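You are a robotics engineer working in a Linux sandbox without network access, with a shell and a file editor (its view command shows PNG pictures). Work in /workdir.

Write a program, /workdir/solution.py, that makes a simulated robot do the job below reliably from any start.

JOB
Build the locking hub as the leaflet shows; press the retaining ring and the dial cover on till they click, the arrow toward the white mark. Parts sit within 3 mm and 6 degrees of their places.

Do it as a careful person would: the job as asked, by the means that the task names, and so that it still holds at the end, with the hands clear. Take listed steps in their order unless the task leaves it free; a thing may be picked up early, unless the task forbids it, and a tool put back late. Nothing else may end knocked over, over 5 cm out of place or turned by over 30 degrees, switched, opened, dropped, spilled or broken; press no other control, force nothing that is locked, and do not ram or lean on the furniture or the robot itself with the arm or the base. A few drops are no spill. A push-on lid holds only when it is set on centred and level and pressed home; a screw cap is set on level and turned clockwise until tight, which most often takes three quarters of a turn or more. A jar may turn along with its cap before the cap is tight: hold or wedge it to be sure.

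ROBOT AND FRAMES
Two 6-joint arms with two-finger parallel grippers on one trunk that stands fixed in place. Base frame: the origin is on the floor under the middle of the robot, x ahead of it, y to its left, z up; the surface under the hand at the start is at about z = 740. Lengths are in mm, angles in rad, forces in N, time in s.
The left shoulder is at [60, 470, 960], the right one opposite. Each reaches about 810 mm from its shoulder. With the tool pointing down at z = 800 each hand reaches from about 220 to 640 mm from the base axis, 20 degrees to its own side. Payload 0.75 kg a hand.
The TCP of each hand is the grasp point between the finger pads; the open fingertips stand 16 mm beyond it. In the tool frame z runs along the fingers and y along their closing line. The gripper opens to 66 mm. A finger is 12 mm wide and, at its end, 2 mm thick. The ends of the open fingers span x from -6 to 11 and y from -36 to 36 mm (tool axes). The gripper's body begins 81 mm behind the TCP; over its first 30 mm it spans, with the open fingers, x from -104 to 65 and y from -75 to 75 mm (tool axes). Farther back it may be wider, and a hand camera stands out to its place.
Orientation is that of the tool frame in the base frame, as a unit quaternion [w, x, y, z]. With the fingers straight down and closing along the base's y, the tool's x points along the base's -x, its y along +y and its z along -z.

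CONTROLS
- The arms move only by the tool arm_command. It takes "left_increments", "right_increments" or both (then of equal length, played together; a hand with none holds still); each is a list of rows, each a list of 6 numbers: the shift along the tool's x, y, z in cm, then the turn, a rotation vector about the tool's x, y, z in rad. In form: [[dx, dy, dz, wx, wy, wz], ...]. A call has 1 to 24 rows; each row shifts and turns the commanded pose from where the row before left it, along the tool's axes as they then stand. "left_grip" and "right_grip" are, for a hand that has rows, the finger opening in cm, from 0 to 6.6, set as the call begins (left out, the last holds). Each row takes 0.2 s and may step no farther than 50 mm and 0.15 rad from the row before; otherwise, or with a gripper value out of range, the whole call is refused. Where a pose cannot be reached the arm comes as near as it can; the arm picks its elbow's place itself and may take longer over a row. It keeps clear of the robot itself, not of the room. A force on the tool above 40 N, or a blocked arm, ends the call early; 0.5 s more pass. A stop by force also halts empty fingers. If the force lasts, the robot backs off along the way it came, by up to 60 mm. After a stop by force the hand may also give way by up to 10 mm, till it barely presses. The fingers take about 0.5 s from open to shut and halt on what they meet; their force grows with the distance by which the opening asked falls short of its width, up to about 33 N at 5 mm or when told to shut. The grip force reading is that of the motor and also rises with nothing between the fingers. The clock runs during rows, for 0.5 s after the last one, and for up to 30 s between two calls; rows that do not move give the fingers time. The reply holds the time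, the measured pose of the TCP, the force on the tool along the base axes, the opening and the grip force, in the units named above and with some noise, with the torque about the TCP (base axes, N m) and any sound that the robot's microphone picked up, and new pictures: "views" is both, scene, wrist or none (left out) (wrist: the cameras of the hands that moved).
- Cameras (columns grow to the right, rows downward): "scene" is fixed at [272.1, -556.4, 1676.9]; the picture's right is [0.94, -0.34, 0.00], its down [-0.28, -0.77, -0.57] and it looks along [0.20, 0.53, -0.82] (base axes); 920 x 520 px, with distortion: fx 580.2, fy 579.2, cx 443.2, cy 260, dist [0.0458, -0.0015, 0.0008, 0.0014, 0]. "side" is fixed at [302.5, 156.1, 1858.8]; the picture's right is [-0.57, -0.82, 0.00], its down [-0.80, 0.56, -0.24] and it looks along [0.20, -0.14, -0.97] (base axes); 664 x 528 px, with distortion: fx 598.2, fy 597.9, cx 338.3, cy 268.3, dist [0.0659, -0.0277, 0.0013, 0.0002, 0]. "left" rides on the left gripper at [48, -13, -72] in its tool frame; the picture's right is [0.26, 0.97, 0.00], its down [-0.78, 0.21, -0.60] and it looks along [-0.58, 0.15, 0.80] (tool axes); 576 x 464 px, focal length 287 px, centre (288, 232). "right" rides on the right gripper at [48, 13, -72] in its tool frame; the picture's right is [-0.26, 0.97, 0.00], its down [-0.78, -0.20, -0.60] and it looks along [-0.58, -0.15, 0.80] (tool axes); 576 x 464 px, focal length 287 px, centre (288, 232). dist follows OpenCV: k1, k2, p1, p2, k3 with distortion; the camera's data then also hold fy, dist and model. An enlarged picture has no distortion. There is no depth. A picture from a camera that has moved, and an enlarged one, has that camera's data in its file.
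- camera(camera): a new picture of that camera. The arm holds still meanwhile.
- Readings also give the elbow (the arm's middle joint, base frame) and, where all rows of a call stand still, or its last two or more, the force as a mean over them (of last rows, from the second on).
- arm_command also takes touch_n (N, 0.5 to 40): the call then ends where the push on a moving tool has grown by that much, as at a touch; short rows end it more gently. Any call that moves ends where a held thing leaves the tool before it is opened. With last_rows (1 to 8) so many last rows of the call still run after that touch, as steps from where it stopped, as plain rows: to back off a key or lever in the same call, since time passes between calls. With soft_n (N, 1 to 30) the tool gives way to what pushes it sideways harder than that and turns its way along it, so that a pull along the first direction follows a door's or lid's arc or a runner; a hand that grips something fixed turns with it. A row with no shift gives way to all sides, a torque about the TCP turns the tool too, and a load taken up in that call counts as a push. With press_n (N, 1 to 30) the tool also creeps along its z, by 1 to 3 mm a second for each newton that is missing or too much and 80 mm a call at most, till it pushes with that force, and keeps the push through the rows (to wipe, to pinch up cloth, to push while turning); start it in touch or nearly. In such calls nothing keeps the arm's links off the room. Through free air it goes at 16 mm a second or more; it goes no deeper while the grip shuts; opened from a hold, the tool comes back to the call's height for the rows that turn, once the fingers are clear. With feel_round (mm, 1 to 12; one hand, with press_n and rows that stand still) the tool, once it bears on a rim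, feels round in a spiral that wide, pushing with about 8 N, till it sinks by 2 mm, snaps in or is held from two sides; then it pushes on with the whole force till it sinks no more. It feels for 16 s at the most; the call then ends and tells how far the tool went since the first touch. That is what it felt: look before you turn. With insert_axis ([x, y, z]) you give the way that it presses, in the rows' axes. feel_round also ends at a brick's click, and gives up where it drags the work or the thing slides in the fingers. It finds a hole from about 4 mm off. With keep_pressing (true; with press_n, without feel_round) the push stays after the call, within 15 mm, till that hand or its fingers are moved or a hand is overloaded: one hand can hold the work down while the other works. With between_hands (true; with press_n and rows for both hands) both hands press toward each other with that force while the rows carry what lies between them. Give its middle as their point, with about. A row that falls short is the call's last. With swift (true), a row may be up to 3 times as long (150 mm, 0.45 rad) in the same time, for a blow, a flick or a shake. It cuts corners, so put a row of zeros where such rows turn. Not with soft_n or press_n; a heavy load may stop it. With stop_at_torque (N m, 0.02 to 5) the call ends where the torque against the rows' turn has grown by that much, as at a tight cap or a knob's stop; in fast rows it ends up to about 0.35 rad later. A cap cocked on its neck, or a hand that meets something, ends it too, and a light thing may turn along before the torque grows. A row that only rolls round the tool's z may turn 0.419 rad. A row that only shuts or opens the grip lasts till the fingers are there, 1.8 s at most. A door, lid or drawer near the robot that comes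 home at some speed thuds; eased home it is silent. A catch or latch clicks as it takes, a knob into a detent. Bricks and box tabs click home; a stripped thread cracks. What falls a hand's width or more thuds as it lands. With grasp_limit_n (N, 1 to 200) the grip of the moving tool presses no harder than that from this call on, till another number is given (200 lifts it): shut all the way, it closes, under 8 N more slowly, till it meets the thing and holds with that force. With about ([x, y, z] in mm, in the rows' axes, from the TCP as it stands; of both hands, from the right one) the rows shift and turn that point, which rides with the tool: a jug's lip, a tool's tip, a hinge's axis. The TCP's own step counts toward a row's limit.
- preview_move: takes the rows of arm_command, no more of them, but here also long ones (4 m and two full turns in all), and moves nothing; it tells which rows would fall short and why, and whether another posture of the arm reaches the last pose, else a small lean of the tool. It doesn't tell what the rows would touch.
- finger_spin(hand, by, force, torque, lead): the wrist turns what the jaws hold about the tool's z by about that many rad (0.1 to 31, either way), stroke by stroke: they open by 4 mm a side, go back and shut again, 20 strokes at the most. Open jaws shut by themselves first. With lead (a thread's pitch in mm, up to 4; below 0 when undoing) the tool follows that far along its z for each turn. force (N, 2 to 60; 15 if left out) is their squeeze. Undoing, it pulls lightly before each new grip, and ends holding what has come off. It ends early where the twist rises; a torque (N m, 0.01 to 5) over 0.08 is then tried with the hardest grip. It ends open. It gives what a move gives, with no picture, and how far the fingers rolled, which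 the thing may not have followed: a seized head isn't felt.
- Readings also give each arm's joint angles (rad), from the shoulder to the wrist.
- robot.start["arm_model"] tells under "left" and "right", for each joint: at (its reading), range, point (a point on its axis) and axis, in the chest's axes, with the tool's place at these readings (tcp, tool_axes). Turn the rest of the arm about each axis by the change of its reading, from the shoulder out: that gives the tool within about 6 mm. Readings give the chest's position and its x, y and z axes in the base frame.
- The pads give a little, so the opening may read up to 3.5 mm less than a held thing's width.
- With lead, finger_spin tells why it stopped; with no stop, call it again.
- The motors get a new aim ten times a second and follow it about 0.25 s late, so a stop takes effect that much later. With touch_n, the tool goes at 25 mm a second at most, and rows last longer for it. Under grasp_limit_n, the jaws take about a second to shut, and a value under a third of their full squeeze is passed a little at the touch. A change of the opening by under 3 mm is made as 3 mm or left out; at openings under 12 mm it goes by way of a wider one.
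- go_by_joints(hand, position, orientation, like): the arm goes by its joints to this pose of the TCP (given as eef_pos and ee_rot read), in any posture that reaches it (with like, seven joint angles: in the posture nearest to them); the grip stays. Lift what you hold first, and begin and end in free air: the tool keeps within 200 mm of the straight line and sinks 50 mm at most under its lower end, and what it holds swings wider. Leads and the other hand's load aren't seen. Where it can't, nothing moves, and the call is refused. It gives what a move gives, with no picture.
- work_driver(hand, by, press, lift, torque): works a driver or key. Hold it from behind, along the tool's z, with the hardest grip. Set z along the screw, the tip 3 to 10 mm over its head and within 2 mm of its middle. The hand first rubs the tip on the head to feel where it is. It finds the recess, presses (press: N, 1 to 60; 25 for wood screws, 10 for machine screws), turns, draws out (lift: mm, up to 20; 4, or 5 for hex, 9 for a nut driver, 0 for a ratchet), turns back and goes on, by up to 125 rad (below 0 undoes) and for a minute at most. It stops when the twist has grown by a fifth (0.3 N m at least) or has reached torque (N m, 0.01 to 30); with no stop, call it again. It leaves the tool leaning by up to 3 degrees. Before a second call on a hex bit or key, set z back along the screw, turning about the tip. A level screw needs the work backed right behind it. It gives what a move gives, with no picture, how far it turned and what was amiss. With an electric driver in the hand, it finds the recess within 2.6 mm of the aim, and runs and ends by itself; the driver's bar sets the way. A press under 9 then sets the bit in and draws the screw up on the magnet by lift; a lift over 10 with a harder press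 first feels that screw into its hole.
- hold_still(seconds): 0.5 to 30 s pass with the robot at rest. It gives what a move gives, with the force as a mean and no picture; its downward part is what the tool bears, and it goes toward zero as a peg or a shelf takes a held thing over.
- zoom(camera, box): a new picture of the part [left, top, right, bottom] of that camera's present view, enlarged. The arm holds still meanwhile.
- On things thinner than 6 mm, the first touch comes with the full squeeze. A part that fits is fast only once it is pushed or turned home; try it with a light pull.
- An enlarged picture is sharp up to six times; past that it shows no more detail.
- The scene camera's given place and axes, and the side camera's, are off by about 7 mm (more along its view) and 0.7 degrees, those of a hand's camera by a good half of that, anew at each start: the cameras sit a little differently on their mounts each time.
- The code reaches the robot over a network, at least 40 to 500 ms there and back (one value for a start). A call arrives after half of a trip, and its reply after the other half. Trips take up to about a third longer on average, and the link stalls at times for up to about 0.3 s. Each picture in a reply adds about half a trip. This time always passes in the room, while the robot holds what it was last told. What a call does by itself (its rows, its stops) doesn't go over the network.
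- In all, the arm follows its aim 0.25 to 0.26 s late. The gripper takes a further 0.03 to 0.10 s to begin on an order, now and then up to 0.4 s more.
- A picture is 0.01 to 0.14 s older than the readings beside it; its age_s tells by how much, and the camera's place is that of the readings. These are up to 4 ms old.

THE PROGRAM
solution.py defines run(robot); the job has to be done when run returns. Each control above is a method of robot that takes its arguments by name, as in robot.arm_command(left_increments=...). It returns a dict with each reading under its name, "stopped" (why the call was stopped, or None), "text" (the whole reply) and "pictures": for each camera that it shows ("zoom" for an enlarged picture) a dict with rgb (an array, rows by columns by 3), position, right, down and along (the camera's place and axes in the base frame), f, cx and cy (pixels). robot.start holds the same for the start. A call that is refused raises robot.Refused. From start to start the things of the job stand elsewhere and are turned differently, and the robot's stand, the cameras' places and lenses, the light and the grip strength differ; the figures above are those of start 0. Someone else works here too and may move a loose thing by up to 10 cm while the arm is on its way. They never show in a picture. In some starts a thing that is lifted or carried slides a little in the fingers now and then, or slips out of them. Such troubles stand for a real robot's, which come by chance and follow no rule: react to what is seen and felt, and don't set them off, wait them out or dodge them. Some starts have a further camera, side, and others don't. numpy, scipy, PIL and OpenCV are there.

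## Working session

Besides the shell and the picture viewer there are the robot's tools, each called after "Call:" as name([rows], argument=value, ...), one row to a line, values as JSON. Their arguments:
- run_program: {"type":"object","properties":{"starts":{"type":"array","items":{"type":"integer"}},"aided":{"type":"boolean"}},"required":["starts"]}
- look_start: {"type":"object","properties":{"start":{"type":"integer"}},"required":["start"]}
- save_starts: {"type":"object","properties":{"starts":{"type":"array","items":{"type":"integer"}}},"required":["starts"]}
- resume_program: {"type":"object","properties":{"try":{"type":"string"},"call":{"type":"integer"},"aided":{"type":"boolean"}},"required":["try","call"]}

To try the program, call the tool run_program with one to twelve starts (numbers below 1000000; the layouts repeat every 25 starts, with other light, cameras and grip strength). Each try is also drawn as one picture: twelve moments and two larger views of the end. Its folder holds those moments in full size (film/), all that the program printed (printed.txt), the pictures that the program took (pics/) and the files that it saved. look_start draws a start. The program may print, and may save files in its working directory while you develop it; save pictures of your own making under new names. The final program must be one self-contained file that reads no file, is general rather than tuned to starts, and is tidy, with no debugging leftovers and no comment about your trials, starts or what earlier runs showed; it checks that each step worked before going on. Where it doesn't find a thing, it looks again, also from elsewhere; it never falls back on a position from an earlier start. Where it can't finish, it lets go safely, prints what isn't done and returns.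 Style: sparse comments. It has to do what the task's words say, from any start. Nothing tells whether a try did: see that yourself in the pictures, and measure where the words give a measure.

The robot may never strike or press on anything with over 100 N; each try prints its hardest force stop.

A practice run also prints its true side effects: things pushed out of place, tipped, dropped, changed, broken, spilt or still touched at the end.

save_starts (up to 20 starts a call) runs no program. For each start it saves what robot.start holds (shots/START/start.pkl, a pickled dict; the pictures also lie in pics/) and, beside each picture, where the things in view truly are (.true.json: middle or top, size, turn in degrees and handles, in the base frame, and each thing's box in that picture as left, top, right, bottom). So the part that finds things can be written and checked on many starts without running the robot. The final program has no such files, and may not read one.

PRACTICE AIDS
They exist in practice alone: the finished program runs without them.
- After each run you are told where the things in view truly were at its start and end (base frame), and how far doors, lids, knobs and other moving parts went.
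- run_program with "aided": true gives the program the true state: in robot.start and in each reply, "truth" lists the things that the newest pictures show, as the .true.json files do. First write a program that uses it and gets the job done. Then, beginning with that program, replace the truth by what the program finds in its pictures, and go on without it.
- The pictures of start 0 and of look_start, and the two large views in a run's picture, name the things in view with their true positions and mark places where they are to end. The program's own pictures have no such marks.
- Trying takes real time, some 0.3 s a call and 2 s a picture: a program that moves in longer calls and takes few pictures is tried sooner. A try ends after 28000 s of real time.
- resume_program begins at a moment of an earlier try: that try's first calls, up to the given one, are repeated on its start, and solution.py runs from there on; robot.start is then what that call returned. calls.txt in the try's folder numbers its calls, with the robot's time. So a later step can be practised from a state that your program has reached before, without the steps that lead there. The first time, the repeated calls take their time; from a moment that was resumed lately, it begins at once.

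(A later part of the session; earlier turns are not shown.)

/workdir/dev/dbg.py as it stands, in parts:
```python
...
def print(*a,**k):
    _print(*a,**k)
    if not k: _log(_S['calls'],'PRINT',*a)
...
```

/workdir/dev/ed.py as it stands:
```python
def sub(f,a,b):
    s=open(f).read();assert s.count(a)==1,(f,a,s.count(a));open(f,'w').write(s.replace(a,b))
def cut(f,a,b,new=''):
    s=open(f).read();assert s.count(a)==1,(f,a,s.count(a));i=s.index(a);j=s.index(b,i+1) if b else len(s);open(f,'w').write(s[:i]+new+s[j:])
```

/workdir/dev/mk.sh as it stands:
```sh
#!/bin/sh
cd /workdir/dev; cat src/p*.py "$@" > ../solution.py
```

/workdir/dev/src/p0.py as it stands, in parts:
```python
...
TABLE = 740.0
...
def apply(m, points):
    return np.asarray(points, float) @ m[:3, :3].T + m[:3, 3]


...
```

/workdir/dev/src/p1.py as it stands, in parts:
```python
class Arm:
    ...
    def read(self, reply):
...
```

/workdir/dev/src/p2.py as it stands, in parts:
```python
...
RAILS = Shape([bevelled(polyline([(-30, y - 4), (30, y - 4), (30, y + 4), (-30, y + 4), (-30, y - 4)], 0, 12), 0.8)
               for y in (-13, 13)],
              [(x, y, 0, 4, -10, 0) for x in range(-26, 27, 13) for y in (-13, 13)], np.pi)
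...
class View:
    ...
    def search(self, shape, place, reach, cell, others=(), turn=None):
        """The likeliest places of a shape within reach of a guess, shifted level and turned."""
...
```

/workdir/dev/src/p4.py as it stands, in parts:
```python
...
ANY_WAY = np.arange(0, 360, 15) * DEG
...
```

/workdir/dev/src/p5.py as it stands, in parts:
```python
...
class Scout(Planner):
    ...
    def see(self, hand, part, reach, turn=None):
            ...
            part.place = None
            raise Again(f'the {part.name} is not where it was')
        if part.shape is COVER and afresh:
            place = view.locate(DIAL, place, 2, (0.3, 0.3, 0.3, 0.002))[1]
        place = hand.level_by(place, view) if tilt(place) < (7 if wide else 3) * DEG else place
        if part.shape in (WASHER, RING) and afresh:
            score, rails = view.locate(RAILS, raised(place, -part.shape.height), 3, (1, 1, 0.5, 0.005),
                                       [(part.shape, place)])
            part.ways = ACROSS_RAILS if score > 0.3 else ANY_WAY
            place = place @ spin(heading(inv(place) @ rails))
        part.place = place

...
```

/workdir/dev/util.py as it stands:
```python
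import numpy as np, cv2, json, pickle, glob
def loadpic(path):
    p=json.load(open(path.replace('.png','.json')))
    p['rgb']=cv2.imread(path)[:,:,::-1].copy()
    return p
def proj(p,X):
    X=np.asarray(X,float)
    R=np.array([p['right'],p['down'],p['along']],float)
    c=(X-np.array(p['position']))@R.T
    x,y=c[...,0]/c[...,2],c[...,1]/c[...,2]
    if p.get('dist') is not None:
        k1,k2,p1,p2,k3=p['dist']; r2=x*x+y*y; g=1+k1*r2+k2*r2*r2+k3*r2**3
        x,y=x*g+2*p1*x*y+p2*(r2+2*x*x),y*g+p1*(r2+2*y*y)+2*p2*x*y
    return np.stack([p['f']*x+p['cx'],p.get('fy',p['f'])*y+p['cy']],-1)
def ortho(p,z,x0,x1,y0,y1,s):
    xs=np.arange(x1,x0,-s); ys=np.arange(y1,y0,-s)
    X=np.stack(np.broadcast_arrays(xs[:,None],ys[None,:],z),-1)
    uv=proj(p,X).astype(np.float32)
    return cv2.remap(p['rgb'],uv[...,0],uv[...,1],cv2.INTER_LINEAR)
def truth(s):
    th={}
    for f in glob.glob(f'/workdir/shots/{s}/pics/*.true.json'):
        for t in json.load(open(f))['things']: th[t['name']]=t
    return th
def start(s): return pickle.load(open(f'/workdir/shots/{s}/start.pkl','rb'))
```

Call:
run_program(starts=[1031,500,501,502,503,505,506,508,509,511,512,513], aided=true)

```text
start 1031: the program ran to its end; ended at 579 s after 467 calls; force stops 0; side effects: none; picture: runs/069_start1031/film.png
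truly, at the start (base frame, mm): thrust washer middle [426.0, 168.0, 762.0], turned -84.0 degrees; drive gear middle [496.0, 215.0, 763.0], turned -9.0 degrees; return spring middle [404.0, -171.0, 747.0], turned -51.0 degrees; dial spring middle [500.0, -498.0, 746.0], turned 70.0 degrees; clutch ring middle [672.0, -354.0, 746.0], turned 54.0 degrees; cam cup middle [346.0, -330.0, 753.0], turned -74.0 degrees; retaining ring middle [436.0, 79.0, 762.0], turned -84.0 degrees; dial cover middle [508.0, -370.0, 766.0], turned -118.0 degrees; parts board middle [486.0, 129.0, 750.0], turned -84.0 degrees
truly, at the end (base frame, mm): thrust washer middle [560.0, -149.0, 797.0], turned -165.0 degrees; drive gear middle [560.0, -150.0, 812.0], turned -150.0 degrees; return spring middle [561.0, -149.0, 802.0], turned -71.0 degrees; dial spring middle [559.0, -150.0, 843.0], turned 98.0 degrees; clutch ring middle [560.0, -150.0, 815.0], turned 91.0 degrees; cam cup middle [559.0, -149.0, 834.0], turned -31.0 degrees; retaining ring middle [560.0, -150.0, 828.0], turned -129.0 degrees; dial cover middle [560.0, -150.0, 848.0], turned -90.0 degrees; parts board middle [486.0, 129.0, 750.0], turned -84.0 degrees
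Trying again: the drive gear is not where it was.

start 500: the program ran to its end; ended at 713 s after 522 calls; force stops 0; side effects: none; picture: runs/069_start500/film.png
truly, at the start (base frame, mm): thrust washer middle [539.0, 275.0, 762.0], turned -65.0 degrees; drive gear middle [576.0, 364.0, 759.0], turned -170.0 degrees; return spring middle [374.0, -4.0, 747.0], turned -129.0 degrees; dial spring middle [412.0, -87.0, 746.0], turned -127.0 degrees; clutch ring middle [498.0, -266.0, 746.0], turned 100.0 degrees; cam cup middle [380.0, -301.0, 753.0], turned -125.0 degrees; retaining ring middle [577.0, 193.0, 762.0], turned -65.0 degrees; dial cover middle [651.0, -325.0, 766.0], turned -162.0 degrees; parts board middle [608.0, 257.0, 750.0], turned -65.0 degrees
truly, at the end (base frame, mm): thrust washer middle [560.0, -50.0, 797.0], turned -113.0 degrees; drive gear middle [560.0, -50.0, 812.0], turned -150.0 degrees; return spring middle [561.0, -51.0, 802.0], turned -141.0 degrees; clutch ring middle [561.0, -50.0, 815.0], turned 90.0 degrees; cam cup middle [559.0, -50.0, 834.0], turned -169.0 degrees; retaining ring middle [560.0, -50.0, 828.0], turned -134.0 degrees; dial cover middle [560.0, -50.0, 848.0], turned -90.0 degrees
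Trying again: the drive gear is not where it was.

start 501: the program ran to its end; ended at 557 s after 456 calls; force stops 0; side effects: none; picture: runs/069_start501/film.png
truly, at the start (base frame, mm): thrust washer middle [538.0, 194.0, 762.0], turned -122.0 degrees; drive gear middle [413.0, -60.0, 753.0], turned -6.0 degrees; return spring middle [602.0, 124.0, 757.0], turned -60.0 degrees; dial spring middle [414.0, -241.0, 746.0], turned -20.0 degrees; clutch ring middle [640.0, -363.0, 746.0], turned -23.0 degrees; cam cup middle [333.0, -391.0, 753.0], turned -8.0 degrees; retaining ring middle [491.0, 117.0, 762.0], turned -122.0 degrees; dial cover middle [617.0, -504.0, 766.0], turned 25.0 degrees; parts board middle [562.0, 127.0, 750.0], turned -122.0 degrees
truly, at the end (base frame, mm): thrust washer middle [560.0, -150.0, 797.0], turned 178.0 degrees; drive gear middle [560.0, -150.0, 812.0], turned -30.0 degrees; return spring middle [559.0, -151.0, 802.0], turned -101.0 degrees; dial spring middle [559.0, -151.0, 843.0], turned -15.0 degrees; clutch ring middle [560.0, -150.0, 815.0], turned -31.0 degrees; cam cup middle [560.0, -150.0, 834.0], turned -33.0 degrees; retaining ring middle [560.0, -150.0, 828.0], turned -148.0 degrees; dial cover middle [560.0, -150.0, 848.0], turned -90.0 degrees

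start 502: the program ran to its end; ended at 635 s after 456 calls; force stops 0; side effects: none; picture: runs/069_start502/film.png
truly, at the start (base frame, mm): thrust washer middle [485.0, 193.0, 762.0], turned -111.0 degrees; drive gear middle [638.0, 89.0, 759.0], turned -133.0 degrees; return spring middle [365.0, -49.0, 747.0], turned 149.0 degrees; dial spring middle [453.0, -337.0, 746.0], turned 101.0 degrees; clutch ring middle [590.0, -312.0, 746.0], turned -13.0 degrees; cam cup middle [355.0, -214.0, 753.0], turned 49.0 degrees; retaining ring middle [453.0, 109.0, 762.0], turned -111.0 degrees; dial cover middle [537.0, -441.0, 766.0], turned 73.0 degrees; parts board middle [521.0, 131.0, 750.0], turned -111.0 degrees
truly, at the end (base frame, mm): thrust washer middle [560.0, -150.0, 797.0], turned 164.0 degrees; drive gear middle [560.0, -150.0, 812.0], turned 150.0 degrees; return spring middle [561.0, -150.0, 802.0], turned 126.0 degrees; dial spring middle [559.0, -150.0, 843.0], turned 128.0 degrees; clutch ring middle [560.0, -150.0, 815.0], turned 31.0 degrees; cam cup middle [559.0, -150.0, 834.0], turned 55.0 degrees; retaining ring middle [560.0, -149.0, 828.0], turned -166.0 degrees; dial cover middle [560.0, -150.0, 848.0], turned -90.0 degrees; parts board middle [521.0, 118.0, 750.0], turned -124.0 degrees

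start 503: the program ran to its end; ended at 441 s after 398 calls; force stops 0; side effects: none; picture: runs/069_start503/film.png
truly, at the start (base frame, mm): thrust washer middle [523.0, 71.0, 762.0], turned -83.0 degrees; drive gear middle [406.0, -128.0, 753.0], turned 116.0 degrees; return spring middle [353.0, 12.0, 747.0], turned -168.0 degrees; dial spring middle [523.0, -398.0, 746.0], turned 65.0 degrees; clutch ring middle [345.0, -238.0, 746.0], turned 179.0 degrees; cam cup middle [606.0, -485.0, 753.0], turned 164.0 degrees; retaining ring middle [534.0, -18.0, 762.0], turned -83.0 degrees; dial cover middle [405.0, -434.0, 766.0], turned -98.0 degrees; parts board middle [583.0, 33.0, 750.0], turned -83.0 degrees
truly, at the end (base frame, mm): thrust washer middle [561.0, -250.0, 797.0], turned 166.0 degrees; drive gear middle [560.0, -250.0, 812.0], turned 90.0 degrees; return spring middle [560.0, -251.0, 802.0], turned 148.0 degrees; dial spring middle [560.0, -250.0, 843.0], turned 66.0 degrees; clutch ring middle [560.0, -250.0, 815.0], turned 150.0 degrees; cam cup middle [559.0, -250.0, 834.0], turned -179.0 degrees; retaining ring middle [560.0, -250.0, 828.0], turned -104.0 degrees; dial cover middle [560.0, -250.0, 848.0], turned -90.0 degrees

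start 505: the program ran to its end; ended at 739 s after 493 calls; force stops 0; side effects: none; picture: runs/069_start505/film.png
truly, at the start (base frame, mm): thrust washer middle [461.0, 218.0, 762.0], turned -65.0 degrees; drive gear middle [662.0, 199.0, 761.0], turned 129.0 degrees; return spring middle [355.0, 4.0, 747.0], turned -169.0 degrees; dial spring middle [368.0, -238.0, 746.0], turned 57.0 degrees; clutch ring middle [640.0, -336.0, 746.0], turned -153.0 degrees; cam cup middle [347.0, -129.0, 753.0], turned 129.0 degrees; retaining ring middle [499.0, 136.0, 762.0], turned -65.0 degrees; dial cover middle [456.0, -375.0, 766.0], turned 138.0 degrees; parts board middle [530.0, 200.0, 750.0], turned -65.0 degrees
truly, at the end (base frame, mm): thrust washer middle [560.0, -100.0, 797.0], turned -179.0 degrees; drive gear middle [560.0, -100.0, 812.0], turned 150.0 degrees; return spring middle [559.0, -100.0, 802.0], turned 175.0 degrees; dial spring middle [559.0, -100.0, 843.0], turned 102.0 degrees; clutch ring middle [561.0, -100.0, 815.0], turned -150.0 degrees; cam cup middle [560.0, -100.0, 834.0], turned 99.0 degrees; retaining ring middle [560.0, -100.0, 828.0], turned -179.0 degrees; dial cover middle [560.0, -100.0, 848.0], turned -90.0 degrees; parts board middle [530.0, 200.0, 750.0], turned -65.0 degrees
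Trying again: the thrust washer is not in the fingers.

start 506: the program ran to its end; ended at 612 s after 474 calls; force stops 0; side effects: none; picture: runs/069_start506/film.png
truly, at the start (base frame, mm): thrust washer middle [426.0, 168.0, 762.0], turned -84.0 degrees; drive gear middle [496.0, 215.0, 763.0], turned -9.0 degrees; return spring middle [404.0, -171.0, 747.0], turned -51.0 degrees; dial spring middle [500.0, -498.0, 746.0], turned 70.0 degrees; clutch ring middle [672.0, -354.0, 746.0], turned 54.0 degrees; cam cup middle [346.0, -330.0, 753.0], turned -74.0 degrees; retaining ring middle [436.0, 79.0, 762.0], turned -84.0 degrees; dial cover middle [508.0, -370.0, 766.0], turned -118.0 degrees; parts board middle [486.0, 129.0, 750.0], turned -84.0 degrees
truly, at the end (base frame, mm): thrust washer middle [560.0, -150.0, 797.0], turned -165.0 degrees; drive gear middle [560.0, -150.0, 812.0], turned -90.0 degrees; return spring middle [560.0, -150.0, 802.0], turned -69.0 degrees; dial spring middle [559.0, -151.0, 843.0], turned 94.0 degrees; clutch ring middle [560.0, -150.0, 815.0], turned 90.0 degrees; cam cup middle [559.0, -150.0, 834.0], turned -30.0 degrees; retaining ring middle [560.0, -150.0, 828.0], turned -96.0 degrees; dial cover middle [560.0, -150.0, 848.0], turned -89.0 degrees; parts board middle [479.0, 136.0, 750.0], turned -80.0 degrees

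start 508: the program ran to its end; ended at 853 s after 522 calls; force stops 0; side effects: none; picture: runs/069_start508/film.png
truly, at the start (base frame, mm): thrust washer middle [470.0, 151.0, 762.0], turned -88.0 degrees; drive gear middle [732.0, 190.0, 753.0], turned 78.0 degrees; return spring middle [614.0, 52.0, 757.0], turned 22.0 degrees; dial spring middle [373.0, -271.0, 746.0], turned 61.0 degrees; clutch ring middle [377.0, -157.0, 746.0], turned -165.0 degrees; cam cup middle [393.0, -466.0, 753.0], turned -128.0 degrees; retaining ring middle [472.0, 61.0, 762.0], turned -88.0 degrees; dial cover middle [591.0, -362.0, 766.0], turned 81.0 degrees; parts board middle [526.0, 108.0, 750.0], turned -88.0 degrees
truly, at the end (base frame, mm): thrust washer middle [559.0, -150.0, 797.0], turned -167.0 degrees; drive gear middle [560.0, -150.0, 812.0], turned 90.0 degrees; return spring middle [559.0, -151.0, 802.0], turned -14.0 degrees; dial spring middle [559.0, -150.0, 843.0], turned 87.0 degrees; clutch ring middle [560.0, -150.0, 815.0], turned 150.0 degrees; cam cup middle [559.0, -150.0, 834.0], turned -90.0 degrees; retaining ring middle [560.0, -150.0, 828.0], turned -102.0 degrees; dial cover middle [560.0, -150.0, 848.0], turned -89.0 degrees
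Trying again: the clutch ring is not in the fingers.

start 509: the program ran to its end; ended at 604 s after 473 calls; force stops 0; side effects: none; picture: runs/069_start509/film.png
truly, at the start (base frame, mm): thrust washer middle [438.0, 170.0, 762.0], turned -76.0 degrees; drive gear middle [579.0, -28.0, 758.0], turned 123.0 degrees; return spring middle [388.0, -114.0, 747.0], turned 100.0 degrees; dial spring middle [407.0, -199.0, 746.0], turned -136.0 degrees; clutch ring middle [548.0, -384.0, 746.0], turned 79.0 degrees; cam cup middle [410.0, -404.0, 753.0], turned -91.0 degrees; retaining ring middle [460.0, 83.0, 762.0], turned -76.0 degrees; dial cover middle [538.0, -538.0, 766.0], turned 111.0 degrees; parts board middle [502.0, 140.0, 750.0], turned -76.0 degrees
truly, at the end (base frame, mm): thrust washer middle [560.0, -150.0, 797.0], turned -159.0 degrees; drive gear middle [560.0, -150.0, 812.0], turned 30.0 degrees; return spring middle [559.0, -149.0, 802.0], turned 86.0 degrees; dial spring middle [560.0, -150.0, 843.0], turned -150.0 degrees; clutch ring middle [560.0, -151.0, 815.0], turned 90.0 degrees; cam cup middle [559.0, -150.0, 834.0], turned -90.0 degrees; retaining ring middle [560.0, -150.0, 828.0], turned -164.0 degrees; dial cover middle [560.0, -150.0, 848.0], turned -90.0 degrees; parts board middle [502.0, 140.0, 750.0], turned -76.0 degrees

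start 511: the program ran to its end; ended at 678 s after 522 calls; force stops 0; side effects: none; picture: runs/069_start511/film.png
truly, at the start (base frame, mm): thrust washer middle [485.0, 182.0, 762.0], turned -93.0 degrees; drive gear middle [341.0, -167.0, 753.0], turned -140.0 degrees; return spring middle [522.0, -12.0, 747.0], turned 73.0 degrees; dial spring middle [710.0, -210.0, 746.0], turned -123.0 degrees; clutch ring middle [490.0, -328.0, 746.0], turned 78.0 degrees; cam cup middle [533.0, -430.0, 753.0], turned -82.0 degrees; retaining ring middle [480.0, 92.0, 762.0], turned -93.0 degrees; dial cover middle [680.0, -347.0, 766.0], turned 169.0 degrees; parts board middle [538.0, 134.0, 750.0], turned -93.0 degrees
truly, at the end (base frame, mm): thrust washer middle [560.0, -150.0, 797.0], turned -162.0 degrees; drive gear middle [560.0, -150.0, 812.0], turned -150.0 degrees; return spring middle [559.0, -151.0, 802.0], turned 56.0 degrees; dial spring middle [561.0, -150.0, 843.0], turned -122.0 degrees; clutch ring middle [560.0, -150.0, 815.0], turned 149.0 degrees; cam cup middle [561.0, -150.0, 834.0], turned -52.0 degrees; retaining ring middle [560.0, -150.0, 828.0], turned -138.0 degrees; dial cover middle [560.0, -150.0, 848.0], turned -90.0 degrees
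Trying again: the retaining ring is not where it was.
Trying again: the clutch ring is not in the fingers.

start 512: the program ran to its end; ended at 644 s after 490 calls; force stops 0; side effects: none; picture: runs/069_start512/film.png
truly, at the start (base frame, mm): thrust washer middle [539.0, 210.0, 762.0], turned -107.0 degrees; drive gear middle [647.0, 106.0, 763.0], turned 57.0 degrees; return spring middle [432.0, 93.0, 752.0], turned 73.0 degrees; dial spring middle [420.0, -531.0, 746.0], turned 83.0 degrees; clutch ring middle [347.0, -291.0, 746.0], turned 97.0 degrees; cam cup middle [362.0, -409.0, 753.0], turned 45.0 degrees; retaining ring middle [512.0, 124.0, 762.0], turned -107.0 degrees; dial cover middle [546.0, -400.0, 766.0], turned -42.0 degrees; parts board middle [578.0, 150.0, 750.0], turned -107.0 degrees
truly, at the end (base frame, mm): thrust washer middle [560.0, -150.0, 797.0], turned -152.0 degrees; drive gear middle [560.0, -150.0, 812.0], turned 31.0 degrees; return spring middle [560.0, -149.0, 802.0], turned 44.0 degrees; dial spring middle [559.0, -151.0, 843.0], turned 127.0 degrees; clutch ring middle [560.0, -150.0, 815.0], turned 90.0 degrees; cam cup middle [559.0, -150.0, 834.0], turned 101.0 degrees; retaining ring middle [560.0, -150.0, 828.0], turned -136.0 degrees; dial cover middle [560.0, -150.0, 848.0], turned -90.0 degrees
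Trying again: the drive gear is not where it was.

start 513: the program ran to its end; ended at 524 s after 410 calls; force stops 0; side effects: none; picture: runs/069_start513/film.png
truly, at the start (base frame, mm): thrust washer middle [533.0, 43.0, 762.0], turned -99.0 degrees; drive gear middle [399.0, 10.0, 753.0], turned 6.0 degrees; return spring middle [315.0, -147.0, 747.0], turned -91.0 degrees; dial spring middle [702.0, -571.0, 746.0], turned -141.0 degrees; clutch ring middle [375.0, -268.0, 746.0], turned -154.0 degrees; cam cup middle [617.0, -419.0, 753.0], turned 93.0 degrees; retaining ring middle [519.0, -46.0, 762.0], turned -99.0 degrees; dial cover middle [451.0, -512.0, 766.0], turned 45.0 degrees; parts board middle [580.0, -10.0, 750.0], turned -99.0 degrees
truly, at the end (base frame, mm): thrust washer middle [560.0, -250.0, 797.0], turned -172.0 degrees; drive gear middle [560.0, -250.0, 812.0], turned -30.0 degrees; return spring middle [559.0, -250.0, 802.0], turned -122.0 degrees; dial spring middle [559.0, -249.0, 843.0], turned -98.0 degrees; clutch ring middle [560.0, -250.0, 815.0], turned -150.0 degrees; cam cup middle [560.0, -249.0, 834.0], turned 121.0 degrees; retaining ring middle [560.0, -250.0, 828.0], turned -119.0 degrees; dial cover middle [560.0, -250.0, 848.0], turned -90.0 degrees
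Trying again: the thrust washer is not where it was.
```

```bash
cd /workdir/dev; for s in 502 506; do grep -B7 -A3 "T parts board" ../runs/069_start$s/log.txt | cut -c1-230 | head -36; echo ======; done; python - <<'E'
import glob,re,numpy as np
for f in sorted(glob.glob('/workdir/runs/05[46]_*/log.txt')+glob.glob('/workdir/runs/06[279]_*/log.txt')):
    B=[(np.array(m[0].split(','),float),float(m[1])) for m in re.findall(r'T parts board \[(.*?)\] (\S+)',open(f).read())]
    if B and (abs(B[-1][1]-B[0][1])>2): print(f[-22:],B[0],B[-1])
E
```

```text
   v57 RING r45 0.87 [454.  110.7 763.2] d [0.1 0.2 0.6] tilt [-0.  0.] yaw -14.7 0.1s
169 pick left retaining ring 
  171 descend True -0.5,0.5,7 -1.9,2.1,1
   v58 RING r7 0.86 [453.9 110.4 763.6] d [-0.  -0.3  0.4] tilt [ 0.4 -0.3] yaw -14.7 0.1s
  177 descend True -2.1,2.6,12 -0.4,1.1,8 0.6,0.4,5 1.5,-0.8,4 0.9,0.2,1 -1.8,0.5,-2
   v59 RING r4 0.86 [454.  110.4 763.6] d [-0.1  0.1  0. ] tilt [-0.1 -0. ] yaw -14.7 0.0s
      T retaining ring [451.0, 111.0, 763.0] -122.0 0
      T parts board [522.0, 118.0, 750.0] -123.0 0
  179 grip (1) 0 -> 37.8
      T retaining ring [453.0, 110.0, 797.0] -122.0 0
      T parts board [521.0, 118.0, 750.0] -124.0 0
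   v60 RING r4 0.87 [453.7 110.7 797.9] d [-2.3  0.9  0.3] tilt [ 0.  -0.3] yaw -14.5 0.1s
181 put_down left 
      T retaining ring [364.0, 37.0, 759.0] -153.0 1
======
   v59 RING r45 0.83 [440.5  71.6 760.7] d [-0.4  2.2 -1.1] tilt [ 0.5 -0.2] yaw 2.9 0.0s
169 pick right retaining ring 
  173 descend True 0.4,-0.2,9 1.3,0.9,7 0.4,1.3,4 0.3,0.6,1
   v60 RING r7 0.83 [440.5  71.9 761.1] d [-0.5  0.5  0.4] tilt [0.1 0.4] yaw 2.9 0.1s
  179 descend True 0.7,-0.0,12 0.9,0.1,8 0.2,-0.3,5 0.4,0.9,4 0.1,0.8,1 -0.3,-0.3,-2
   v61 RING r4 0.82 [440.5  72.1 760.9] d [-0.   0.1 -0.2] tilt [-0.  0.] yaw 2.9 0.0s
      T retaining ring [438.0, 77.0, 763.0] -80.0 1
      T parts board [479.0, 136.0, 750.0] -80.0 0
  181 grip (1) 0 -> 38.0
      T retaining ring [439.0, 79.0, 796.0] -80.0 1
   v62 RING r4 0.85 [443.6  71.9 794.7] d [-0.8 -1.2 -2.2] tilt [-1.1  0.5] yaw 2.8 0.1s
======
s/069_start500/log.txt (array([604., 237., 750.]), -81.0) (array([628., 216., 750.]), -101.0)
```

```bash
cd /workdir/dev; grep -B12 -A2 "T parts board" ../runs/069_start500/log.txt | cut -c1-210 | head -50; grep -h "T parts board" -c ../runs/05[46]_*/log.txt ../runs/06[279]_*/log.txt | tr '\n' ' '; grep "T parts board" ../runs/05[46]_*/log.txt ../runs/06[279]_*/log.txt | cut -c9- | sed 's/log.txt: *T parts board//' | tr '\n' ';'
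```

```text
   v16 RING r20 0.82 [581.1 195.2 762.1] d [ 3.9 -1.8  5.1] tilt [0.7 0.4] yaw 0.1 0.0s
  17 plan (0) left lean 0 q [-0.37 -0.57  1.09 -0.04  1.03 -0.02] spot [380. 120.]
  19 grip (1) 66 -> 66.0
   v17 WASHER r45 0.87 [538.6 274.9 762.2] d [ 0.1 -0.6  0.7] tilt [0. 0.] yaw 25.9 0.0s
20 pick left thrust washer 
  23 descend True 0.2,-1.0,9 -0.3,0.3,5 -0.4,0.8,1
   v18 WASHER r7 0.88 [539.3 274.9 763. ] d [0.7 0.  0.7] tilt [1.1 0. ] yaw 25.9 0.1s
  28 descend True -1.5,0.7,11 -2.7,1.1,7 -0.6,0.4,6 -0.3,0.2,4 -1.3,0.9,-1
   v19 WASHER r4 0.88 [539.3 274.9 763. ] d [-0.4 -0.   0.1] tilt [-0.1 -0.1] yaw 25.9 0.0s
      T thrust washer [541.0, 275.0, 762.0] -72.0 0
      T drive gear [582.0, 359.0, 753.0] -171.0 0
      T retaining ring [559.0, 184.0, 762.0] -80.0 0
      T parts board [604.0, 237.0, 750.0] -81.0 0
  30 grip (1) 0 -> 52.1
      T thrust washer [540.0, 275.0, 791.0] -72.0 0
--
   v60 RING r6 0.82 [560.1 184.1 765.2] d [-0.   0.   0.1] tilt [-0.2  1.2] yaw 0.0 0.0s
   v61 DIAL_SPRING r6 0.47 [558.4 185.8 768. ] d [-1.7  1.7  2.9] tilt [ 1.9 -2.6] yaw 0.1 0.1s
   v62 RAILS r3 0.28 [556.5 186.2 761.1] d [-2.9  0.4  1.4] tilt [-0.4 -0.2] yaw 11.6 0.1s
  191 plan (0) left lean 8 q [-0.51 -0.46  0.88 -0.03  1.01 -0.18] spot [380. 120.]
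  193 grip (1) 58 -> 58.1
   v63 RING r45 0.84 [558.5 185.2 764.9] d [-1.  -0.6  0.3] tilt [-0.2 -0.4] yaw 11.6 0.1s
194 pick left retaining ring 
  198 descend True 1.1,0.9,8 1.3,1.0,4 -0.8,0.1,2 -1.6,0.2,-1
   v64 RING r7 0.86 [558.6 185.  765.1] d [0.3 0.2 0.2] tilt [0.6 0.2] yaw 11.6 0.0s
  204 descend True -2.2,-0.1,10 -2.1,-0.1,7 0.0,-0.4,7 0.7,-0.5,5 0.5,-0.3,1 -0.2,0.1,-2
   v65 RING r4 0.87 [558.9 185.1 765.2] d [ 0.1 -0.   0.1] tilt [ 0.1 -0. ] yaw 11.6 0.0s
      T retaining ring [563.0, 183.0, 763.0] -93.0 0
      T parts board [628.0, 216.0, 750.0] -101.0 0
  206 grip (1) 0 -> 38.0
      T retaining ring [562.0, 182.0, 796.0] -93.0 0
1 0 0 1 0 2 2 0 0 1 1 0 1 0 0 0 0 2 0 0 0 0 1 0 0 2 0 0 0 1 0 1 0 2 0 2 2 0 1 1 0 1 0 2 054_start202/ [521.0, 132.0, 750.0] -111.0 0;054_start208/ [526.0, 108.0, 750.0] -89.0 0;054_start210/ [494.0, 89.0, 750.0] -97.0 0;054_start210/ [491.0, 91.0, 750.0] -98.0 0;054_start213/ [582.0, -9.0, 750.0] -99.0 0;054_start213/ [583.0, -9.0, 750.0] -99.0 0;054_start219/ [547.0, 115.0, 750.0] -89.0 0;054_start222/ [610.0, 247.0, 750.0] -81.0 0;056_start300/ [608.0, 259.0, 750.0] -69.0 0;056_start311/ [544.0, 120.0, 750.0] -109.0 0;056_start311/ [544.0, 120.0, 750.0] -110.0 0;056_start321/ [582.0, 76.0, 750.0] -87.0 0;062_start404/ [563.0, 203.0, 750.0] -87.0 0;062_start404/ [562.0, 203.0, 750.0] -87.0 0;062_start421/ [574.0, 84.0, 750.0] -83.0 0;067_start1031/ [485.0, 128.0, 750.0] -84.0 0;069_start500/ [604.0, 237.0, 750.0] -81.0 0;069_start500/ [628.0, 216.0, 750.0] -101.0 0;069_start502/ [522.0, 118.0, 750.0] -123.0 0;069_start502/ [521.0, 118.0, 750.0] -124.0 0;069_start503/ [584.0, 32.0, 750.0] -83.0 0;069_start503/ [584.0, 32.0, 750.0] -82.0 0;069_start506/ [479.0, 136.0, 750.0] -80.0 0;069_start508/ [524.0, 111.0, 750.0] -87.0 0;069_start511/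 [538.0, 135.0, 750.0] -93.0 0;069_start513/ [581.0, -9.0, 750.0] -99.0 0;069_start513/ [580.0, -8.0, 750.0] -100.0 0;
```

```bash
cd /workdir/dev; cat > t35.py <<'E'
import glob,re,sys,numpy as np
from util import truth
R=[]
for f in sorted(sum((glob.glob('/workdir/runs/%s_*/log.txt'%a) for a in sys.argv[1:]),[])):
    s=int(f.split('start')[1].split('/')[0]);T=truth(s%25);P={k:(np.array(t['centre']),t['yaw']) for k,t in T.items()}
    cur=None;plan=''
    for l in open(f):
        m=re.match(r'\s+T (\w+ \w+) \[(.*?)\] (\S+)',l)
        if m: P[m[1]]=(np.array(m[2].split(','),float),float(m[3]))
        if ' plan (0)' in l: plan=' '.join(l.split()[3:6])
        m=re.match(r'(\d+) pick (\w+) (thrust washer|retaining ring)',l)
        if m and 758<P[m[3]][0][2]<766: cur=dict(call=m[1],n=m[3],b=P['parts board'],p=P[m[3]])
        if cur and 'descend' in l: cur['d']=' '.join(l.split()[-2:]);cur['b1']=P['parts board']
        if cur and 'grip (1) 0' in l:
            b=P['parts board'];p=P[cur['n']]
            R.append((np.linalg.norm(b[0]-cur['b'][0]),f[14:-8],cur['call'],cur['n'][:6],plan,cur['d'],'board',b[1]-cur['b'][1],'part',p[0]-cur['p'][0],p[1]-cur['p'][1],l.split()[-1]));cur=None
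R.sort(key=lambda r:-r[0]);print(len(R))
for r in R[:12]: print('%.0f'%r[0],*r[1:])
import collections
C=collections.defaultdict(list)
for r in R: C[int(re.sub(r'\(.*','',r[5].split(',')[-1]))].append(round(r[0]))
for k in sorted(C): print(k,C[k])
E
python t35.py '05[46]' '06[279]'
```

```text
Traceback (most recent call last):
  File "/workdir/dev/t35.py", line 12, in <module>
    if m and 758<P[m[3]][0][2]<766: cur=dict(call=m[1],n=m[3],b=P['parts board'],p=P[m[3]])
                 ~^^^^^^
KeyError: 'thrust washer'
```

```bash
cd /workdir/dev; ls ../shots | tr '\n' ' '; sed -i "s/if m and 758<P/if m and m[3] in P and 'parts board' in P and 758<P/" t35.py; python t35.py '05[46]' '06[279]'
```

```text
0 1 10 11 12 13 14 15 16 17 18 19 2 3 4 5 6 7 8 9 71
32 069_start500 194 retain left lean 8 0.5,-0.3,1 -0.2,0.1,-2 board -20.0 part [ 5. -1.  1.] -13.0 38.0
15 056_start311 128 retain left lean 0 2.0,-1.6,2 -0.1,0.2,-3 board -16.0 part [-3.  4.  1.] -14.0 37.8
13 069_start502 169 retain left lean 0 0.9,0.2,1 -1.8,0.5,-2 board -12.0 part [-2.  2.  1.] -11.0 37.8
10 069_start506 169 retain right lean 29 0.1,0.8,1 -0.3,-0.3,-2 board 4.0 part [ 2. -2.  1.] 4.0 38.0
6 054_start219 131 retain right lean 34 -0.7,-0.5,1 -1.1,-0.9,-1 board 1.0 part [1. 0. 1.] 1.0 37.7
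4 069_start508 176 retain right lean 29 1.1,0.7,3 -0.0,-0.8,-2 board 1.0 part [ 2. -1.  1.] 1.0 37.9
4 054_start210 171 retain right lean 19 0.3,0.2,1(F5) 0.6,0.6,1(F10) board -1.0 part [2. 0. 1.] -2.0 38.2
3 054_start213 146 retain right lean 14 -1.1,-0.4,1 1.3,1.8,1(F7) board 0.0 part [0. 3. 1.] 0.0 38.9
2 069_start513 145 retain right lean 14 1.3,1.3,1 1.4,1.3,1(F11) board -1.0 part [2. 0. 1.] 0.0 38.6
1 069_start503 142 retain right lean 24 0.1,-0.0,6 -1.0,-1.0,0 board 0.0 part [1. 1. 1.] 1.0 38.8
1 054_start202 17 thrust left lean 0 -1.4,0.5,2 -0.2,-0.3,0 board 0.0 part [0. 0. 0.] 0.0 52.5
0 054_start202 61 thrust left lean 0 -0.2,0.7,1 -0.2,0.6,-1 board 0.0 part [0. 2. 0.] 0.0 52.2
-3 [15, 0, 0]
-2 [32, 13, 10, 4, 0, 0, 0, 0, 0, 0, 0, 0]
-1 [6, 0, 0, 0, 0, 0, 0, 0, 0, 0, 0, 0, 0, 0, 0, 0, 0, 0, 0, 0, 0, 0, 0]
0 [1, 1, 0, 0, 0, 0, 0, 0, 0, 0, 0, 0, 0, 0, 0, 0, 0, 0, 0, 0, 0, 0, 0, 0, 0, 0, 0, 0, 0, 0]
1 [4, 3, 2]
```

```bash
cd /workdir/dev; cat > t36.py <<'E'
import glob,re,sys,numpy as np
from util import truth
ON=[];OFF=[];PK=[]
for f in sorted(sum((glob.glob('/workdir/runs/%s_*/log.txt'%a) for a in sys.argv[1:]),[])):
    s=int(f.split('start')[1].split('/')[0]);T=truth(s%25);P={k:(np.array(t['centre']),t['yaw']) for k,t in T.items()}
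    if 'parts board' not in P: continue
    for n in ('thrust washer','retaining ring'): P.setdefault(n,(np.array([0,0,762.]),0))
    cur=None
    for l in open(f):
        m=re.match(r'\s+T (\w+ \w+) \[(.*?)\] (\S+)',l)
        if m: P[m[1]]=(np.array(m[2].split(','),float),float(m[3]))
        m=re.match(r'\d+ fit (.*)',l)
        if m: name=m[1].strip()
        m=re.match(r'\s+v(\d+) RAILS r3 (\S+) \[(.*?)\].*yaw (\S+)',l)
        if m:
            e=(float(m[4])-P['parts board'][1]+180)%180-90;z=float(m[3].split()[2]);sc=float(m[2])
            (ON if 759<P[name][0][2]<766 else OFF).append((sc,round(e),z,f[14:-8],m[1]))
        m=re.search(r'plan \(0\).* q \[(.*?)\]',l)
        if m: q=np.array(m[1].split(),float)
        m=re.match(r'(\d+) pick (\w+) (thrust washer|retaining ring)',l)
        if m and 759<P[m[3]][0][2]<766:
            from scipy.spatial.transform import Rotation as Ro
            y=(Ro.from_euler('ZY',[q[0],q[1]+q[2]])*Ro.from_euler('XYX',q[3:])).apply([0,1,0])
            cur=[f[14:-8],name[:4],sc,round((np.degrees(np.arctan2(y[1],y[0]))-P['parts board'][1]+90)%180-90),P['parts board'][0]]
        if cur and 'descend' in l: d=l.split()[-1]
        if cur and 'grip (1) 0' in l: PK.append((round(np.linalg.norm(cur[-1]-P['parts board'][0])),*cur[:-1],d));cur=None
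print('on',len(ON),sorted(ON)[:10],'z',np.percentile([o[2] for o in ON],[0,5,50,100]),'err',np.percentile([abs(o[1]) for o in ON],[50,90,100]))
print('off',len(OFF),sorted(OFF)[-5:],'z',np.percentile([o[2] for o in OFF],[0,50,95,100]))
for p in sorted(PK,reverse=True)[:9]: print(p)
print('ring angles, no move',sorted((abs(p[4]),p[5].split(',')[-1]) for p in PK if p[0]<2 and p[2]=='reta'))
E
python t36.py '05[46]' '06[279]'
```

```text
on 70 [(0.28, -5, 758.5, '069_start508', '90'), (0.28, -4, 760.3, '054_start210', '60'), (0.28, -2, 758.2, '069_start513', '57'), (0.28, -1, 756.3, '056_start303', '58'), (0.28, 1, 755.8, '069_start503', '52'), (0.28, 4, 758.8, '054_start219', '53'), (0.29, -5, 757.0, '056_start311', '51'), (0.29, -3, 758.4, '054_start213', '56'), (0.29, 6, 758.1, '069_start502', '56'), (0.3, -3, 756.8, '069_start506', '58')] z [751.1 755.7 757.6 762.9] err [2. 5. 6.]
off 61 [(0.15, 19, 738.5, '062_start410', '22'), (0.16, -15, 735.6, '054_start218', '24'), (0.18, -20, 739.0, '069_start505', '33'), (0.19, 6, 736.0, '069_start513', '22'), (0.19, 13, 737.3, '056_start312', '67')] z [732.8 736.9 740.  741.6]
(15, '056_start311', 'reta', 0.29, -35, '-0.1,0.2,-3')
(13, '069_start502', 'reta', 0.29, -24, '-1.8,0.5,-2')
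(10, '069_start506', 'reta', 0.3, 42, '-0.3,-0.3,-2')
(6, '054_start219', 'reta', 0.28, 48, '-1.1,-0.9,-1')
(4, '069_start508', 'reta', 0.28, 40, '-0.0,-0.8,-2')
(4, '054_start210', 'reta', 0.28, 71, '0.6,0.6,1(F10)')
(3, '054_start213', 'reta', 0.29, 57, '1.3,1.8,1(F7)')
(2, '069_start513', 'reta', 0.28, 57, '1.4,1.3,1(F11)')
(1, '069_start503', 'reta', 0.28, 31, '-1.0,-1.0,0')
ring angles, no move [(2, '-0'), (4, '-2'), (6, '-0'), (7, '-0'), (7, '-1'), (8, '0'), (9, '-0'), (9, '-1'), (9, '-1'), (10, '-0'), (10, '-1'), (10, '0'), (10, '0'), (11, '-0'), (11, '-3'), (12, '-0'), (12, '-1'), (12, '-2'), (12, '0'), (13, '-1'), (14, '-1'), (15, '-1'), (15, '-3'), (15, '0'), (29, '-0'), (31, '0')]
```

```bash
cd /workdir/dev; cat > e.py <<'E'
from ed import *
sub('src/p5.py',"ACROSS_RAILS if score > 0.3 else ANY_WAY","ACROSS_RAILS if score > 0.15 and rails[2, 3] > TABLE + 7 else ANY_WAY")
E
python e.py; ./mk.sh dbg.py; cat > t37.py <<'E'
import glob,re,sys,numpy as np,collections
S=collections.defaultdict(list)
for f in sorted(sum((glob.glob('/workdir/runs/%s_*/log.txt'%a) for a in sys.argv[1:]),[])):
    L=open(f).read().split('\n');i=0
    while i<len(L):
        m=re.match(r'\s+v(\d+) (\w+) (r\d+) (\S+)',L[i])
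        if not m: i+=1;continue
        b=0
        while i<len(L):
            n=re.match(r'\s+v(\d+) (\w+) (r\d+) (\S+)',L[i])
            if not n or (n[2],n[3])!=(m[2],m[3]): break
            b=max(b,float(n[4]));i+=1
        if 'PRINT' not in ' '.join(L[i:i+2]): S[m[3],m[2]].append(b)
for k in sorted(S):
    v=sorted(S[k])
    if k[0] not in('r6','r20','r10','r3') and v[0]<0.62: print(*k,len(v),v[:5])
E
python t37.py '05[46]' '06[279]'
```

```text
r12 COVERED_HUB 177 [0, 0, 0, 0, 0]
r2 DIAL 57 [0.6, 0.6, 0.6, 0.62, 0.62]
r4 CLUTCH 238 [0.53, 0.74, 0.77, 0.8, 0.8]
r4 COVER 245 [0.5, 0.53, 0.59, 0.59, 0.61]
r4 CUP 219 [0.48, 0.49, 0.57, 0.58, 0.59]
r4 DIAL_SPRING 250 [0.56, 0.58, 0.59, 0.59, 0.59]
r4 GEAR 276 [0, 0, 0, 0.29, 0.57]
r4 RING 280 [0.57, 0.65, 0.66, 0.69, 0.69]
r4 WASHER 315 [0.16, 0.61, 0.64, 0.65, 0.66]
r7 COVER 58 [0.55, 0.58, 0.59, 0.62, 0.62]
r8 CLUTCH 51 [0.36, 0.39, 0.39, 0.74, 0.74]
```

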